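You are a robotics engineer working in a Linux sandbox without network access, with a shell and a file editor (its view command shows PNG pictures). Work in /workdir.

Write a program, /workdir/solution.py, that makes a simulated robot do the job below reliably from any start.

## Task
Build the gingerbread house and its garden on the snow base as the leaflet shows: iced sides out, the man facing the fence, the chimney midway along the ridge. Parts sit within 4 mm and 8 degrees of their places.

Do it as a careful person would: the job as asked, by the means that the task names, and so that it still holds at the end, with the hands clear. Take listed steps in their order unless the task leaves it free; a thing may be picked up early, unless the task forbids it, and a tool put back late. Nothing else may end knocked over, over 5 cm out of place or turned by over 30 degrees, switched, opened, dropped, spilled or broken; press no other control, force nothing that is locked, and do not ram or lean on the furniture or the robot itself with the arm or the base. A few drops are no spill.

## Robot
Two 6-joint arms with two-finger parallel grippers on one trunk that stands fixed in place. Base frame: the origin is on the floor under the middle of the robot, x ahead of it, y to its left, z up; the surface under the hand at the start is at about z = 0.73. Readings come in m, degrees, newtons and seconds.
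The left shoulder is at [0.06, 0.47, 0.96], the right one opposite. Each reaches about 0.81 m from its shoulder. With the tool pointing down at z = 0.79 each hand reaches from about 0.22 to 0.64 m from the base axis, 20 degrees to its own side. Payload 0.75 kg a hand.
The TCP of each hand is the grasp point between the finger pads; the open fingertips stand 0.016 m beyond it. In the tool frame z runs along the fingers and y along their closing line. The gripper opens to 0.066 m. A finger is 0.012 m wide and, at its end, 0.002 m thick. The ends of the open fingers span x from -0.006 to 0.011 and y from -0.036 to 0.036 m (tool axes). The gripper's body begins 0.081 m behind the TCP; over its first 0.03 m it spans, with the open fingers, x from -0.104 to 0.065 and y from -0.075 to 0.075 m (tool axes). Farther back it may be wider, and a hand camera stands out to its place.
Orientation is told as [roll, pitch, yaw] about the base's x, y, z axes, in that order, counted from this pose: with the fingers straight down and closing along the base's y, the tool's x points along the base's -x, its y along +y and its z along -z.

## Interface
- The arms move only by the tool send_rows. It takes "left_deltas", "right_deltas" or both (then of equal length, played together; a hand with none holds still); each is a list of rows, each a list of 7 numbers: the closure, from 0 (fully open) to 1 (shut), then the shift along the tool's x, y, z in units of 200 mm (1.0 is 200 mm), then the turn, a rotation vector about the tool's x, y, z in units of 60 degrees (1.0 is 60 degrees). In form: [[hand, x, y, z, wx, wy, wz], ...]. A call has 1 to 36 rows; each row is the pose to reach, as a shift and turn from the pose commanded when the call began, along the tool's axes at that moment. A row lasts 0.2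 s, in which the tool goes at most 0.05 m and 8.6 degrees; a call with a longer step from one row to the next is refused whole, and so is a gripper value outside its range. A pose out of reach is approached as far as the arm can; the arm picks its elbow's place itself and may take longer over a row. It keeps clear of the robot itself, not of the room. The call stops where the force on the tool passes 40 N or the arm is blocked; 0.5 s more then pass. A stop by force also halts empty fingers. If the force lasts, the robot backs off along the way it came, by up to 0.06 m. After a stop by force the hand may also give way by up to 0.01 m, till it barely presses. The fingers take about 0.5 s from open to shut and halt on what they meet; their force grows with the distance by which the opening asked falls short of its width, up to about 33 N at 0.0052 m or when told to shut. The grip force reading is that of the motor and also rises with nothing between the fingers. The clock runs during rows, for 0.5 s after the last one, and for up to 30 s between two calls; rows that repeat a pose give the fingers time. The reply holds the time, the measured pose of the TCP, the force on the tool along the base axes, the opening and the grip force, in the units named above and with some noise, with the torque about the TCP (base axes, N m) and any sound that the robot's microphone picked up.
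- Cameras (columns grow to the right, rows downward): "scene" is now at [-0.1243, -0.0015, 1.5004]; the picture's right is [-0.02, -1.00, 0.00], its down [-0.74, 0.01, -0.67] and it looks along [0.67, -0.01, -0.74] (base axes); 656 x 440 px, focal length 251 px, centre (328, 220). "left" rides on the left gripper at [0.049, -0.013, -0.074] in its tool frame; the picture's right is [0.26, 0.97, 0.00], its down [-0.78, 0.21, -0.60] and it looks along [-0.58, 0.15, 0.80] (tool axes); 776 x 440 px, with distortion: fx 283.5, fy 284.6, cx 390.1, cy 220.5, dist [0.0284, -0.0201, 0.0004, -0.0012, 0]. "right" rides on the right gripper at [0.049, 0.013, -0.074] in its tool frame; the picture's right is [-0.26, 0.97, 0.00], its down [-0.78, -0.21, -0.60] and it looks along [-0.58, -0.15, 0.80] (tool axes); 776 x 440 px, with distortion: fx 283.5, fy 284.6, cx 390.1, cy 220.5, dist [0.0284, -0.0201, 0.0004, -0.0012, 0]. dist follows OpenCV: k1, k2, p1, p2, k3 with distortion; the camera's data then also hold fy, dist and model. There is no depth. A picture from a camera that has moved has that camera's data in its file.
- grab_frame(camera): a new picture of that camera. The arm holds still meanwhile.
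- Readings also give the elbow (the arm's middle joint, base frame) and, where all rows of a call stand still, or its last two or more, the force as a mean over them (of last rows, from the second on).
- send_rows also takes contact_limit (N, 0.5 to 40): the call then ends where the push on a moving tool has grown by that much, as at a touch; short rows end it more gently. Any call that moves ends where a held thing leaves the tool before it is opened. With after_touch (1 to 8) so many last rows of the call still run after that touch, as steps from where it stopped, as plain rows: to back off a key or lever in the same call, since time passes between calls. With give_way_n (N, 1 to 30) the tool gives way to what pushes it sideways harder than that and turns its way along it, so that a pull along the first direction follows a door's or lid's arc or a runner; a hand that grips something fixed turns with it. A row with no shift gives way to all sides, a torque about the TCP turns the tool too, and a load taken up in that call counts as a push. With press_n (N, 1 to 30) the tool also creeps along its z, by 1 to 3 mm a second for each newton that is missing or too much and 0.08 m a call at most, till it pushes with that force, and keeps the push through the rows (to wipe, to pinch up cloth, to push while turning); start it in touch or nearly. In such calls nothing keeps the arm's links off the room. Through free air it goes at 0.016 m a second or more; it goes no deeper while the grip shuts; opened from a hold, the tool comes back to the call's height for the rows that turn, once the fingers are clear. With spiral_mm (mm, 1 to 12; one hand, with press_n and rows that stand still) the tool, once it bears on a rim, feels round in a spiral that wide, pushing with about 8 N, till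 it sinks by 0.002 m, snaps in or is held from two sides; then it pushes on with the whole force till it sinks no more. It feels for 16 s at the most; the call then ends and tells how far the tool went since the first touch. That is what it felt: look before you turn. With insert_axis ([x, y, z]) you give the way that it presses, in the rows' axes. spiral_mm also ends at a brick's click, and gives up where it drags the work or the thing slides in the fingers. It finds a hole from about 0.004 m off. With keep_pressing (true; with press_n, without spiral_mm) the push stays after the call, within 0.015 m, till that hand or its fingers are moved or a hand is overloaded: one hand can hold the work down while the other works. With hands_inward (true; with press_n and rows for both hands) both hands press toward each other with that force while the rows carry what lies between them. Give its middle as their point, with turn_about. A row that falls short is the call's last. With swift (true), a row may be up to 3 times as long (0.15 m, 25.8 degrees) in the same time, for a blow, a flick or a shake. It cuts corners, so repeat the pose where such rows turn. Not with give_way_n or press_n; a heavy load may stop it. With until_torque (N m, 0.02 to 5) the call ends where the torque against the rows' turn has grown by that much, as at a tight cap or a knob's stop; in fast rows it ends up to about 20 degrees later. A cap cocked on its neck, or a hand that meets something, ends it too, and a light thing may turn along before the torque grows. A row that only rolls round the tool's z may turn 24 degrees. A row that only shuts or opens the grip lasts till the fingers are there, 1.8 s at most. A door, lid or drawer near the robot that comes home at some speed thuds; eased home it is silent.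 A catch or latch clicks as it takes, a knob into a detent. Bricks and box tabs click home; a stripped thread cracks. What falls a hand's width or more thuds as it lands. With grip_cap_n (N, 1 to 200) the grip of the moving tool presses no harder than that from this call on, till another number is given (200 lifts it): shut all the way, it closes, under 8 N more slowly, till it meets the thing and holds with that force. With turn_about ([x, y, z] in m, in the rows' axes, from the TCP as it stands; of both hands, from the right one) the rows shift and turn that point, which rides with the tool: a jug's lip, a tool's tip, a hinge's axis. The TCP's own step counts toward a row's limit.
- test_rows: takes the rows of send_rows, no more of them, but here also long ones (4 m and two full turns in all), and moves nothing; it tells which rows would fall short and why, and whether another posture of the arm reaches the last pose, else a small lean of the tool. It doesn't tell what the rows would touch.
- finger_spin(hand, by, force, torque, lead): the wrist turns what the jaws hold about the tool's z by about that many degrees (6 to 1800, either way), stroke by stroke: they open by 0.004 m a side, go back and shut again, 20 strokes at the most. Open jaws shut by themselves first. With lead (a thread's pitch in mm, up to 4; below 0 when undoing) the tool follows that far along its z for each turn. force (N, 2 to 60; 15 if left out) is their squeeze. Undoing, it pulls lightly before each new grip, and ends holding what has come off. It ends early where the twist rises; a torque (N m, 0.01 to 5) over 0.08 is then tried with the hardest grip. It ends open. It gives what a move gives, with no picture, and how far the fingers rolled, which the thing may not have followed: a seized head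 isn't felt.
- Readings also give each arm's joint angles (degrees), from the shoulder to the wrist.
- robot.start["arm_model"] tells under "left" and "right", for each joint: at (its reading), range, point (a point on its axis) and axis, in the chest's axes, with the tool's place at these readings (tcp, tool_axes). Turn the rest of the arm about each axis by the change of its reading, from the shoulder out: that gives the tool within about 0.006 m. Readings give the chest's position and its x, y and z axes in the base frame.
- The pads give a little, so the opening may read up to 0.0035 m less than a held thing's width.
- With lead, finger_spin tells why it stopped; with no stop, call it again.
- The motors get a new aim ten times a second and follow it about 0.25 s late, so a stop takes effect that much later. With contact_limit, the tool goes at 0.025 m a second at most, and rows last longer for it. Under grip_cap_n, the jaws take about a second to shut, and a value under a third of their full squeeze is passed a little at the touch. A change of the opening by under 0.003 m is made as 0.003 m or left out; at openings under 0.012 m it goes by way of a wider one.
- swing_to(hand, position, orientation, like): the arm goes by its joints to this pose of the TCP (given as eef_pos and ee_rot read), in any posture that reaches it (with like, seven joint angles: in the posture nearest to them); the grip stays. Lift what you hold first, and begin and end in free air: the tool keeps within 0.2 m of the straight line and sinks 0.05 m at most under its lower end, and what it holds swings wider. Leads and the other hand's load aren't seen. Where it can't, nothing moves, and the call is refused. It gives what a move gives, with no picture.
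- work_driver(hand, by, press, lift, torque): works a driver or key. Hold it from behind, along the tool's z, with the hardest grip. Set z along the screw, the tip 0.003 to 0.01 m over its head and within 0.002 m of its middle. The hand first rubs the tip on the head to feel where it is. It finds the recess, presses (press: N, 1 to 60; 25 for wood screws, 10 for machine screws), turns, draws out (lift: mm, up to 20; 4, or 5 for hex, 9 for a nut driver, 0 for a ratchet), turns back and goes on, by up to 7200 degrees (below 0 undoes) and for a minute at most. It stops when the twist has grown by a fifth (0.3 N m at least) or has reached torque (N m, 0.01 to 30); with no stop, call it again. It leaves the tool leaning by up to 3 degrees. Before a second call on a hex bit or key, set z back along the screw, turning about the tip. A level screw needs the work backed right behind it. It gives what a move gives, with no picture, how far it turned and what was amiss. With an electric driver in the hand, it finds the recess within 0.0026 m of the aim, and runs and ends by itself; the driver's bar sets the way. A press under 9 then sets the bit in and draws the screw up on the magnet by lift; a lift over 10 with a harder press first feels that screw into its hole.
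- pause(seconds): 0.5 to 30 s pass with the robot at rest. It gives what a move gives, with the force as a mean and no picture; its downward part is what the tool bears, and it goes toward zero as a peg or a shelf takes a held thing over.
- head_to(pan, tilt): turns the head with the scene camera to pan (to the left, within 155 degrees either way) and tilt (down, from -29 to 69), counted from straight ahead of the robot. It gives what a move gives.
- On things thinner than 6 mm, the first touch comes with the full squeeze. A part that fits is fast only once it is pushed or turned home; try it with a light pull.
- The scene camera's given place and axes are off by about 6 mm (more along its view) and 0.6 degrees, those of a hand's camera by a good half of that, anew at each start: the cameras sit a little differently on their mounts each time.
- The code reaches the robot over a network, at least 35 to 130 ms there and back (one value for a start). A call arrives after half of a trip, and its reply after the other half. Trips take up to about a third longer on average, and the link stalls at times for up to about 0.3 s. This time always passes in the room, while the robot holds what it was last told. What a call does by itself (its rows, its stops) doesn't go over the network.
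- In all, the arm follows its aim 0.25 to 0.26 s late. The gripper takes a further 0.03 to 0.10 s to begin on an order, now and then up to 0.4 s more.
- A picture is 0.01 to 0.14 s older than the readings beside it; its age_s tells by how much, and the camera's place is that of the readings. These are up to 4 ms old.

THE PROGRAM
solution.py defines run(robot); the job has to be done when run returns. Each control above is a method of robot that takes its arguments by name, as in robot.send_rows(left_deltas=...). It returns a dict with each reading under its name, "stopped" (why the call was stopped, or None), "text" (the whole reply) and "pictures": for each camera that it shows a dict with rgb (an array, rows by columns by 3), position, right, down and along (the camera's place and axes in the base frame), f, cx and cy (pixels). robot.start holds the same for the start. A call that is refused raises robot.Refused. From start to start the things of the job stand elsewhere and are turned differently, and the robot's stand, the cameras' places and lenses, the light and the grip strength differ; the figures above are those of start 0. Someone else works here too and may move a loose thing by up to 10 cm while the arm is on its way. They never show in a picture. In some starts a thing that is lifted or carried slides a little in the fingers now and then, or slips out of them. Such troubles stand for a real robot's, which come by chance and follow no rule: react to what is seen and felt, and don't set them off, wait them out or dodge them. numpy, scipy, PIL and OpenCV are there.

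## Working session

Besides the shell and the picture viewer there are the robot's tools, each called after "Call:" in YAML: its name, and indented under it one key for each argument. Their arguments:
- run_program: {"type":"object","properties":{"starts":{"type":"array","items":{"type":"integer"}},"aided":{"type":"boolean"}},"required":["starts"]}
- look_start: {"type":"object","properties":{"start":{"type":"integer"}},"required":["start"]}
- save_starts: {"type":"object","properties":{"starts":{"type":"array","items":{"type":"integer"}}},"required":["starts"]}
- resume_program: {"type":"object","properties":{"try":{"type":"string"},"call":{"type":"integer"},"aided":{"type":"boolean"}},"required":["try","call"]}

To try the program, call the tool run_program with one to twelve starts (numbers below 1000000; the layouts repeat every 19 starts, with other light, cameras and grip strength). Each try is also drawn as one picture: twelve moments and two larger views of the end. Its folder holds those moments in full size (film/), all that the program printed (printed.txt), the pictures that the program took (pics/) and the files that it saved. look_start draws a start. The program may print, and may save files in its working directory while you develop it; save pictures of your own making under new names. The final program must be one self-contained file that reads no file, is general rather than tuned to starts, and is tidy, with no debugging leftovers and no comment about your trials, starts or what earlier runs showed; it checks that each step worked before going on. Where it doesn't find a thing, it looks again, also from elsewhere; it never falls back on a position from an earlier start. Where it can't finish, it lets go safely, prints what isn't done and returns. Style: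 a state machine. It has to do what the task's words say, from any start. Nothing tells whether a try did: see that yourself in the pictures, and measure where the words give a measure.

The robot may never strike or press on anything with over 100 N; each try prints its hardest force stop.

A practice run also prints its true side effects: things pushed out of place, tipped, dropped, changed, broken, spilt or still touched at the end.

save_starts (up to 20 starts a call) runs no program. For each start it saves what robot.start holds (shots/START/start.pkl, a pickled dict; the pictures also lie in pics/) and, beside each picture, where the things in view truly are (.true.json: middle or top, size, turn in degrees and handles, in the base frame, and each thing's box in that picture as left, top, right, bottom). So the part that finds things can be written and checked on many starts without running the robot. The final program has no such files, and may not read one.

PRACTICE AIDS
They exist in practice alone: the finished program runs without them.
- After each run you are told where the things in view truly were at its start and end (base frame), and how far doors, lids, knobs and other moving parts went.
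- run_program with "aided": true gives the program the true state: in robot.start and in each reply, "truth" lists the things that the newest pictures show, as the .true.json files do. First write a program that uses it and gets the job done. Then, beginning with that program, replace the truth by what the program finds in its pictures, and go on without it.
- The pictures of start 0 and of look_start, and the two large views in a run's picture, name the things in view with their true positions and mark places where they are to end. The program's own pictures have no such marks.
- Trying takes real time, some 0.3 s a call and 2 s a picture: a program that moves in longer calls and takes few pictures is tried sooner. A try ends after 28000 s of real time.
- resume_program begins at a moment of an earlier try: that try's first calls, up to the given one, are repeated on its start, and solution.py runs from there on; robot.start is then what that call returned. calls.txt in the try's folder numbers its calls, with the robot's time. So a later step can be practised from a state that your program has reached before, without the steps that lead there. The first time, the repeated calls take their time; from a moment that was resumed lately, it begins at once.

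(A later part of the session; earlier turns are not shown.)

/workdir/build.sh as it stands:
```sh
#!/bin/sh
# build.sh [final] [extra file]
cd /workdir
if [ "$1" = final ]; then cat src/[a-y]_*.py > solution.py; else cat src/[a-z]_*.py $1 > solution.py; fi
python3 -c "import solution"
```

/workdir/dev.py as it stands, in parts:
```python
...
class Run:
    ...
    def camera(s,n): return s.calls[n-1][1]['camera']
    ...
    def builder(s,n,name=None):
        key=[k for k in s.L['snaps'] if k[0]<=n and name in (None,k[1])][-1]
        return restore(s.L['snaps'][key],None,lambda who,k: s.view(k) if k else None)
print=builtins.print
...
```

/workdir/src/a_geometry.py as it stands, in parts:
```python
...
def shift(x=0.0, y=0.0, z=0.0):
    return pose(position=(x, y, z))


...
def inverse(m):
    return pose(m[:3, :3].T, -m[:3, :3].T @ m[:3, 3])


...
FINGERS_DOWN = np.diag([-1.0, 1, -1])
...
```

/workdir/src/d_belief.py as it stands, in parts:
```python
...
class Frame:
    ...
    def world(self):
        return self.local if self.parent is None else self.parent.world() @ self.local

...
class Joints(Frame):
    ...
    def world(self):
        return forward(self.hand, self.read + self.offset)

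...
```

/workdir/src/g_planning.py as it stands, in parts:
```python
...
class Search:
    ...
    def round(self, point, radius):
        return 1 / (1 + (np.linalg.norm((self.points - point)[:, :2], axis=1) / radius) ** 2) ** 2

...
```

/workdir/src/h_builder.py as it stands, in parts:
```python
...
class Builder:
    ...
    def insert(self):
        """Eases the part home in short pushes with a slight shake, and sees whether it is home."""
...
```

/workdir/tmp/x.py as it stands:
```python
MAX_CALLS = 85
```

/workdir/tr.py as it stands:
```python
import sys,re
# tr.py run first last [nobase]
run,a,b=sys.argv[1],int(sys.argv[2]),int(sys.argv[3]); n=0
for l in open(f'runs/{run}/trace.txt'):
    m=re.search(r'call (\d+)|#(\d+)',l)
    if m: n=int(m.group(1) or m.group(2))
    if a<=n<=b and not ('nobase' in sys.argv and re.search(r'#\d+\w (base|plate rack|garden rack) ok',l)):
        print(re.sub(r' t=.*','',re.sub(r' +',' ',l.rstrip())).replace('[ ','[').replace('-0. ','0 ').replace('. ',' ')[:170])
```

Call:
run_program:
  starts: [0,1,2,4,8,17]
  aided: true

```text
start 0: the program ran to its end; ended at 1096 s after 641 calls; force stops 0; side effects: none; picture: runs/018_start0/film.png
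truly, at the start (base frame, m): snow base middle [0.443, 0.009, 0.746], turned 50.0 degrees; gingerbread side wall middle [0.357, 0.335, 0.776], turned -90.0 degrees; gingerbread side wall middle [0.409, 0.335, 0.776], turned -90.0 degrees; gingerbread front gable middle [0.617, 0.335, 0.797], turned -90.0 degrees; gingerbread back gable middle [0.565, 0.335, 0.797], turned -90.0 degrees; gingerbread roof panel middle [0.461, 0.335, 0.784], turned -90.0 degrees; gingerbread roof panel middle [0.513, 0.335, 0.784], turned -90.0 degrees; gingerbread chimney middle [0.567, -0.325, 0.773], turned -89.0 degrees; forked tree half middle [0.432, -0.235, 0.771], turned -90.0 degrees; pointed tree half middle [0.497, -0.235, 0.774], turned -90.0 degrees; forked tree half middle [0.432, -0.325, 0.771], turned -90.0 degrees; pointed tree half middle [0.497, -0.325, 0.774], turned -90.0 degrees; gingerbread fence middle [0.367, -0.231, 0.76], turned -90.0 degrees; gingerbread fence middle [0.367, -0.329, 0.76], turned -90.0 degrees; gingerbread man middle [0.562, -0.223, 0.771], turned -90.0 degrees; red lollipop middle [0.603, -0.312, 0.754], turned -153.0 degrees
truly, at the end (base frame, m): snow base middle [0.435, -0.001, 0.746], turned -44.0 degrees; gingerbread side wall middle [0.491, -0.007, 0.782], turned 46.0 degrees; gingerbread side wall middle [0.426, 0.056, 0.782], turned -134.0 degrees; gingerbread front gable middle [0.43, -0.004, 0.813], turned -44.0 degrees; gingerbread back gable middle [0.486, 0.054, 0.813], turned 136.0 degrees; gingerbread roof panel middle [0.433, 0.051, 0.841], turned -134.0 degrees; gingerbread roof panel middle [0.484, -0.001, 0.841], turned 46.0 degrees; gingerbread chimney middle [0.458, 0.025, 0.89], turned -44.0 degrees; forked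 tree half middle [0.333, 0.041, 0.776], turned -44.0 degrees; pointed tree half middle [0.482, -0.1, 0.79], turned -134.0 degrees; forked tree half middle [0.481, -0.1, 0.776], turned 136.0 degrees; pointed tree half middle [0.332, 0.042, 0.79], turned 47.0 degrees; gingerbread fence middle [0.328, -0.031, 0.765], turned -44.0 degrees; gingerbread fence middle [0.41, -0.108, 0.765], turned -44.0 degrees; gingerbread man middle [0.373, -0.014, 0.777], turned -44.0 degrees; red lollipop middle [0.406, 0.124, 0.777], turned 136.0 degrees
NOTES 575 man j5; 640 not done: right lollipop
OFF [] calls 641 t 1095.3 real 1878 cpu 148

start 1: the program ran to its end; ended at 1268 s after 711 calls; force stops 0; side effects: none; picture: runs/018_start1/film.png
truly, at the start (base frame, m): snow base middle [0.52, 0.006, 0.746], turned -64.0 degrees; gingerbread side wall middle [0.407, 0.335, 0.776], turned -90.0 degrees; gingerbread side wall middle [0.459, 0.335, 0.776], turned -90.0 degrees; gingerbread front gable middle [0.667, 0.335, 0.797], turned -90.0 degrees; gingerbread back gable middle [0.615, 0.335, 0.797], turned -90.0 degrees; gingerbread roof panel middle [0.511, 0.335, 0.784], turned -90.0 degrees; gingerbread roof panel middle [0.563, 0.335, 0.784], turned -90.0 degrees; gingerbread chimney middle [0.617, -0.325, 0.773], turned -90.0 degrees; forked tree half middle [0.482, -0.235, 0.771], turned -90.0 degrees; pointed tree half middle [0.547, -0.235, 0.774], turned -90.0 degrees; forked tree half middle [0.482, -0.325, 0.771], turned -90.0 degrees; pointed tree half middle [0.547, -0.325, 0.774], turned -90.0 degrees; gingerbread fence middle [0.417, -0.231, 0.76], turned -90.0 degrees; gingerbread fence middle [0.417, -0.329, 0.76], turned -90.0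 degrees; gingerbread man middle [0.612, -0.223, 0.771], turned -90.0 degrees; red lollipop middle [0.689, -0.209, 0.741], turned 91.0 degrees
truly, at the end (base frame, m): snow base middle [0.462, -0.001, 0.746], turned -44.0 degrees; gingerbread side wall middle [0.519, -0.006, 0.782], turned 46.0 degrees; gingerbread side wall middle [0.454, 0.056, 0.782], turned -134.0 degrees; gingerbread front gable middle [0.458, -0.003, 0.813], turned -44.0 degrees; gingerbread back gable middle [0.514, 0.054, 0.813], turned -44.0 degrees; gingerbread roof panel middle [0.461, 0.051, 0.841], turned -134.0 degrees; gingerbread roof panel middle [0.513, 0.001, 0.841], turned 46.0 degrees; gingerbread chimney middle [0.487, 0.026, 0.89], turned -44.0 degrees; forked tree half middle [0.507, -0.1, 0.776], turned 136.0 degrees; pointed tree half middle [0.364, 0.042, 0.79], turned -134.0 degrees; forked tree half middle [0.362, 0.042, 0.776], turned -44.0 degrees; pointed tree half middle [0.507, -0.101, 0.79], turned -134.0 degrees; gingerbread fence middle [0.356, -0.03, 0.765], turned -44.0 degrees; gingerbread fence middle [0.437, -0.108, 0.765], turned -44.0 degrees; gingerbread man middle [0.4, -0.013, 0.777], turned -44.0 degrees; red lollipop middle [0.553, -0.323, 0.762], turned 108.0 degrees
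NOTES 115 note back ; 250 right roof j1 BAD; 250 pres roof; 320 hand forke; 335 hand forke; 507 hand lolli; 523 hand lolli; 564 left lolli j1 BAD; 575 hand lolli; 589 hand lolli; 589 hand lolli; 589 hand lolli; 589 hand lolli; 589 hand lolli; 589 set_ lolli; 710 not done: left lollipop; 710 not done: right lollipop
OFF [] calls 711 t 1268.0 real 1989 cpu 189

start 2: the program ran to its end; ended at 1174 s after 751 calls; force stops 0; side effects: none; picture: runs/018_start2/film.png
truly, at the start (base frame, m): snow base middle [0.449, -0.002, 0.746], turned -117.0 degrees; gingerbread side wall middle [0.357, 0.335, 0.776], turned -90.0 degrees; gingerbread side wall middle [0.409, 0.335, 0.776], turned -90.0 degrees; gingerbread front gable middle [0.617, 0.335, 0.797], turned -90.0 degrees; gingerbread back gable middle [0.565, 0.335, 0.797], turned -90.0 degrees; gingerbread roof panel middle [0.461, 0.335, 0.784], turned -90.0 degrees; gingerbread roof panel middle [0.513, 0.335, 0.784], turned -90.0 degrees; gingerbread chimney middle [0.567, -0.325, 0.773], turned -90.0 degrees; forked tree half middle [0.432, -0.235, 0.771], turned -90.0 degrees; pointed tree half middle [0.497, -0.235, 0.774], turned -90.0 degrees; forked tree half middle [0.432, -0.325, 0.771], turned -90.0 degrees; pointed tree half middle [0.497, -0.325, 0.774], turned -90.0 degrees; gingerbread fence middle [0.367, -0.231, 0.76], turned -90.0 degrees; gingerbread fence middle [0.367, -0.329, 0.76], turned -90.0 degrees; gingerbread man middle [0.562, -0.223, 0.771], turned -90.0 degrees; red lollipop middle [0.629, -0.315, 0.772], turned -90.0 degrees
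truly, at the end (base frame, m): snow base middle [0.436, 0.004, 0.746], turned -43.0 degrees; gingerbread side wall middle [0.427, 0.061, 0.782], turned -134.0 degrees; gingerbread side wall middle [0.493, -0.001, 0.782], turned 46.0 degrees; gingerbread front gable middle [0.432, 0.002, 0.813], turned -44.0 degrees; gingerbread back gable middle [0.487, 0.06, 0.813], turned 136.0 degrees; gingerbread roof panel middle [0.486, 0.006, 0.841], turned 46.0 degrees; gingerbread roof panel middle [0.434, 0.056, 0.841], turned -134.0 degrees; gingerbread chimney middle [0.46, 0.031, 0.89], turned -44.0 degrees; forked tree half middle [0.335, 0.045, 0.776], turned 137.0 degrees; pointed tree half middle [0.483, -0.094, 0.79], turned -134.0 degrees; forked tree half middle [0.483, -0.095, 0.776], turned -43.0 degrees; pointed tree half middle [0.334, 0.046, 0.79], turned -134.0 degrees; gingerbread fence middle [0.411, -0.103, 0.765], turned -44.0 degrees; gingerbread fence middle [0.329, -0.026, 0.765], turned -43.0 degrees; gingerbread man middle [0.374, -0.009, 0.777], turned -43.0 degrees; red lollipop middle [0.404, 0.128, 0.777], turned -98.0 degrees
NOTES 275 chimney j1 BAD; 497 hand lolli; 512 hand lolli; 559 right loll j1 BAD; 607 right loll j2 BAD
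OFF [] calls 751 t 1174.2 real 2059 cpu 188

start 4: the program ran to its end; ended at 2348 s after 1332 calls; force stops 0; side effects: none; picture: runs/018_start4/film.png
truly, at the start (base frame, m): snow base middle [0.471, 0.028, 0.746], turned -131.0 degrees; gingerbread side wall middle [0.407, 0.335, 0.776], turned -90.0 degrees; gingerbread side wall middle [0.459, 0.335, 0.776], turned -90.0 degrees; gingerbread front gable middle [0.667, 0.335, 0.797], turned -90.0 degrees; gingerbread back gable middle [0.615, 0.335, 0.797], turned -90.0 degrees; gingerbread roof panel middle [0.511, 0.335, 0.784], turned -90.0 degrees; gingerbread roof panel middle [0.563, 0.335, 0.784], turned -90.0 degrees; gingerbread chimney middle [0.617, -0.325, 0.773], turned -90.0 degrees; forked tree half middle [0.482, -0.235, 0.771], turned -90.0 degrees; pointed tree half middle [0.547, -0.235, 0.774], turned -90.0 degrees; forked tree half middle [0.482, -0.325, 0.771], turned -90.0 degrees; pointed tree half middle [0.547, -0.325, 0.774], turned -90.0 degrees; gingerbread fence middle [0.417, -0.231, 0.76], turned -90.0 degrees; gingerbread fence middle [0.417, -0.329, 0.76], turned -90.0 degrees; gingerbread man middle [0.612, -0.223, 0.771], turned -90.0 degrees; red lollipop middle [0.679, -0.315, 0.772], turned -90.0 degrees
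truly, at the end (base frame, m): snow base middle [0.463, 0.004, 0.746], turned -42.0 degrees; gingerbread side wall middle [0.521, 0.0, 0.782], turned 48.0 degrees; gingerbread side wall middle [0.454, 0.06, 0.782], turned -132.0 degrees; gingerbread front gable middle [0.46, 0.001, 0.813], turned -42.0 degrees; gingerbread back gable middle [0.514, 0.06, 0.813], turned 138.0 degrees; gingerbread roof panel middle [0.513, 0.006, 0.841], turned 48.0 degrees; gingerbread roof panel middle [0.461, 0.055, 0.841], turned -132.0 degrees; gingerbread chimney middle [0.487, 0.03, 0.89], turned -42.0 degrees; forked tree half middle [0.357, -0.193, 0.732], turned 173.0 degrees; pointed tree half middle [0.514, -0.094, 0.79], turned -132.0 degrees; forked tree half middle [0.513, -0.094, 0.776], turned -42.0 degrees; pointed tree half middle [0.578, -0.329, 0.774], turned -88.0 degrees; gingerbread fence middle [0.441, -0.104, 0.765], turned -42.0 degrees; gingerbread fence middle [0.358, -0.028, 0.765], turned -42.0 degrees; gingerbread man middle [0.402, -0.011, 0.777], turned -43.0 degrees; red lollipop middle [0.43, 0.128, 0.777], turned -61.0 degrees
NOTES ; 387 hand forke; 402 set_ forke; 425 hand forke; 440 hand forke; 456 hand forke; 472 hand forke; 489 hand forke; 504 hand forke; 520 set_ forke; 545 hand forke; 560 hand forke; 577 hand forke; 594 hand forke; 610 hand forke; 625 hand forke; 640 set_ forke; 663 hand forke; 677 hand forke; 692 hand forke; 708 hand forke; 723 hand forke; 738 hand forke; 753 set_ forke; 776 hand forke; 790 hand forke; 805 hand forke; 820 hand forke; 835 hand forke; 850 hand forke; 865 set_ forke; 894 surv forke; 1074 left lolli j2 BAD; 1114 left lolli j2 BAD; 1162 left lolli j2 BAD; 1203 left lolli j1 BAD; 1331 not done: left forked tree half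; 1331 not done: left pointed tree half; 1331 not done: right lollipop
OFF ['left forke', 'left point'] calls 1332 t 2347.6 real 3229 cpu 260

start 8: the program ran to its end; ended at 1205 s after 858 calls; force stops 0; side effects: none; picture: runs/018_start8/film.png
truly, at the start (base frame, m): snow base middle [0.489, 0.014, 0.746], turned -22.0 degrees; gingerbread side wall middle [0.357, 0.335, 0.776], turned -90.0 degrees; gingerbread side wall middle [0.409, 0.335, 0.776], turned -90.0 degrees; gingerbread front gable middle [0.617, 0.335, 0.797], turned -90.0 degrees; gingerbread back gable middle [0.565, 0.335, 0.797], turned -90.0 degrees; gingerbread roof panel middle [0.461, 0.335, 0.784], turned -90.0 degrees; gingerbread roof panel middle [0.513, 0.335, 0.784], turned -90.0 degrees; gingerbread chimney middle [0.567, -0.325, 0.773], turned -90.0 degrees; forked tree half middle [0.432, -0.235, 0.771], turned -90.0 degrees; pointed tree half middle [0.497, -0.235, 0.774], turned -90.0 degrees; forked tree half middle [0.432, -0.325, 0.771], turned -90.0 degrees; pointed tree half middle [0.497, -0.325, 0.774], turned -90.0 degrees; gingerbread fence middle [0.367, -0.231, 0.76], turned -90.0 degrees; gingerbread fence middle [0.367, -0.329, 0.76], turned -90.0 degrees; gingerbread man middle [0.562, -0.223, 0.771], turned -90.0 degrees; red lollipop middle [0.629, -0.315, 0.772], turned -90.0 degrees
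truly, at the end (base frame, m): snow base middle [0.441, 0.005, 0.746], turned -43.0 degrees; gingerbread side wall middle [0.431, 0.062, 0.782], turned -133.0 degrees; gingerbread side wall middle [0.497, 0.001, 0.782], turned 47.0 degrees; gingerbread front gable middle [0.437, 0.002, 0.813], turned -43.0 degrees; gingerbread back gable middle [0.491, 0.06, 0.813], turned 137.0 degrees; gingerbread roof panel middle [0.491, 0.007, 0.841], turned 47.0 degrees; gingerbread roof panel middle [0.437, 0.055, 0.841], turned -133.0 degrees; gingerbread chimney middle [0.463, 0.031, 0.89], turned -43.0 degrees; forked tree half middle [0.489, -0.092, 0.776], turned 138.0 degrees; pointed tree half middle [0.49, -0.092, 0.79], turned 48.0 degrees; forked tree half middle [0.339, 0.045, 0.776], turned -43.0 degrees; pointed tree half middle [0.339, 0.046, 0.79], turned -133.0 degrees; gingerbread fence middle [0.335, -0.026, 0.765], turned -43.0 degrees; gingerbread fence middle [0.417, -0.103, 0.765], turned -43.0 degrees; gingerbread man middle [0.379, -0.009, 0.777], turned -43.0 degrees; red lollipop middle [0.564, -0.018, 0.777], turned -114.0 degrees
NOTES 473 left lolli j2 BAD; 523 hand lolli; 538 hand lolli; 582 right loll j1 BAD; 607 right loll j1 BAD; 646 right loll j2 BAD; 671 right loll j1 BAD; 699 right loll j1 BAD; 725 right loll j1 BAD; 763 right loll j1 BAD; 857 not done: right lollipop
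OFF [] calls 858 t 1205.4 real 2158 cpu 174

start 17: the program ran to its end; ended at 1499 s after 888 calls; force stops 0; side effects: house pop broken; picture: runs/018_start17/film.png
truly, at the start (base frame, m): snow base middle [0.42, -0.001, 0.746], turned -113.0 degrees; gingerbread side wall middle [0.307, 0.335, 0.776], turned -90.0 degrees; gingerbread side wall middle [0.359, 0.335, 0.776], turned -90.0 degrees; gingerbread front gable middle [0.567, 0.335, 0.797], turned -90.0 degrees; gingerbread back gable middle [0.515, 0.335, 0.797], turned -90.0 degrees; gingerbread roof panel middle [0.411, 0.335, 0.784], turned -90.0 degrees; gingerbread roof panel middle [0.463, 0.335, 0.784], turned -90.0 degrees; gingerbread chimney middle [0.517, -0.325, 0.773], turned -90.0 degrees; forked tree half middle [0.382, -0.235, 0.771], turned -90.0 degrees; pointed tree half middle [0.447, -0.235, 0.774], turned -90.0 degrees; forked tree half middle [0.382, -0.325, 0.771], turned -90.0 degrees; pointed tree half middle [0.447, -0.325, 0.774], turned -90.0 degrees; gingerbread fence middle [0.317, -0.231, 0.76], turned -90.0 degrees; gingerbread fence middle [0.317, -0.329, 0.76], turned -90.0 degrees; gingerbread man middle [0.512, -0.223, 0.771], turned -90.0 degrees; red lollipop middle [0.593, -0.341, 0.741], turned 118.0 degrees
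truly, at the end (base frame, m): snow base middle [0.442, 0.002, 0.746], turned -48.0 degrees; gingerbread side wall middle [0.438, 0.059, 0.782], turned -138.0 degrees; gingerbread side wall middle [0.498, -0.008, 0.782], turned 42.0 degrees; gingerbread front gable middle [0.438, -0.001, 0.813], turned -48.0 degrees; gingerbread back gable middle [0.498, 0.053, 0.813], turned 132.0 degrees; gingerbread roof panel middle [0.492, -0.001, 0.841], turned 42.0 degrees; gingerbread roof panel middle [0.444, 0.053, 0.841], turned -138.0 degrees; gingerbread chimney middle [0.469, 0.027, 0.89], turned -48.0 degrees; forked tree half middle [0.481, -0.101, 0.776], turned -48.0 degrees; pointed tree half middle [0.481, -0.101, 0.79], turned -138.0 degrees; forked tree half middle [0.345, 0.051, 0.776], turned -48.0 degrees; pointed tree half middle [0.345, 0.051, 0.79], turned -138.0 degrees; gingerbread fence middle [0.409, -0.103, 0.765], turned -48.0 degrees; gingerbread fence middle [0.334, -0.02, 0.765], turned -48.0 degrees; gingerbread man middle [0.379, -0.006, 0.777], turned -48.0 degrees; red lollipop middle [0.563, -0.034, 0.777], turned 145.0 degrees
NOTES 455 hand lolli; 472 hand lolli; 527 hand lolli; 542 hand lolli; 585 right loll j1 BAD; 666 right loll j1 BAD; 702 right loll j1 BAD; 716 hand lolli; 729 hand lolli; 782 right loll j3 BAD; 887 not done: right lollipop
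OFF ['right loll'] calls 888 t 1499.3 real 2334 cpu 221
```

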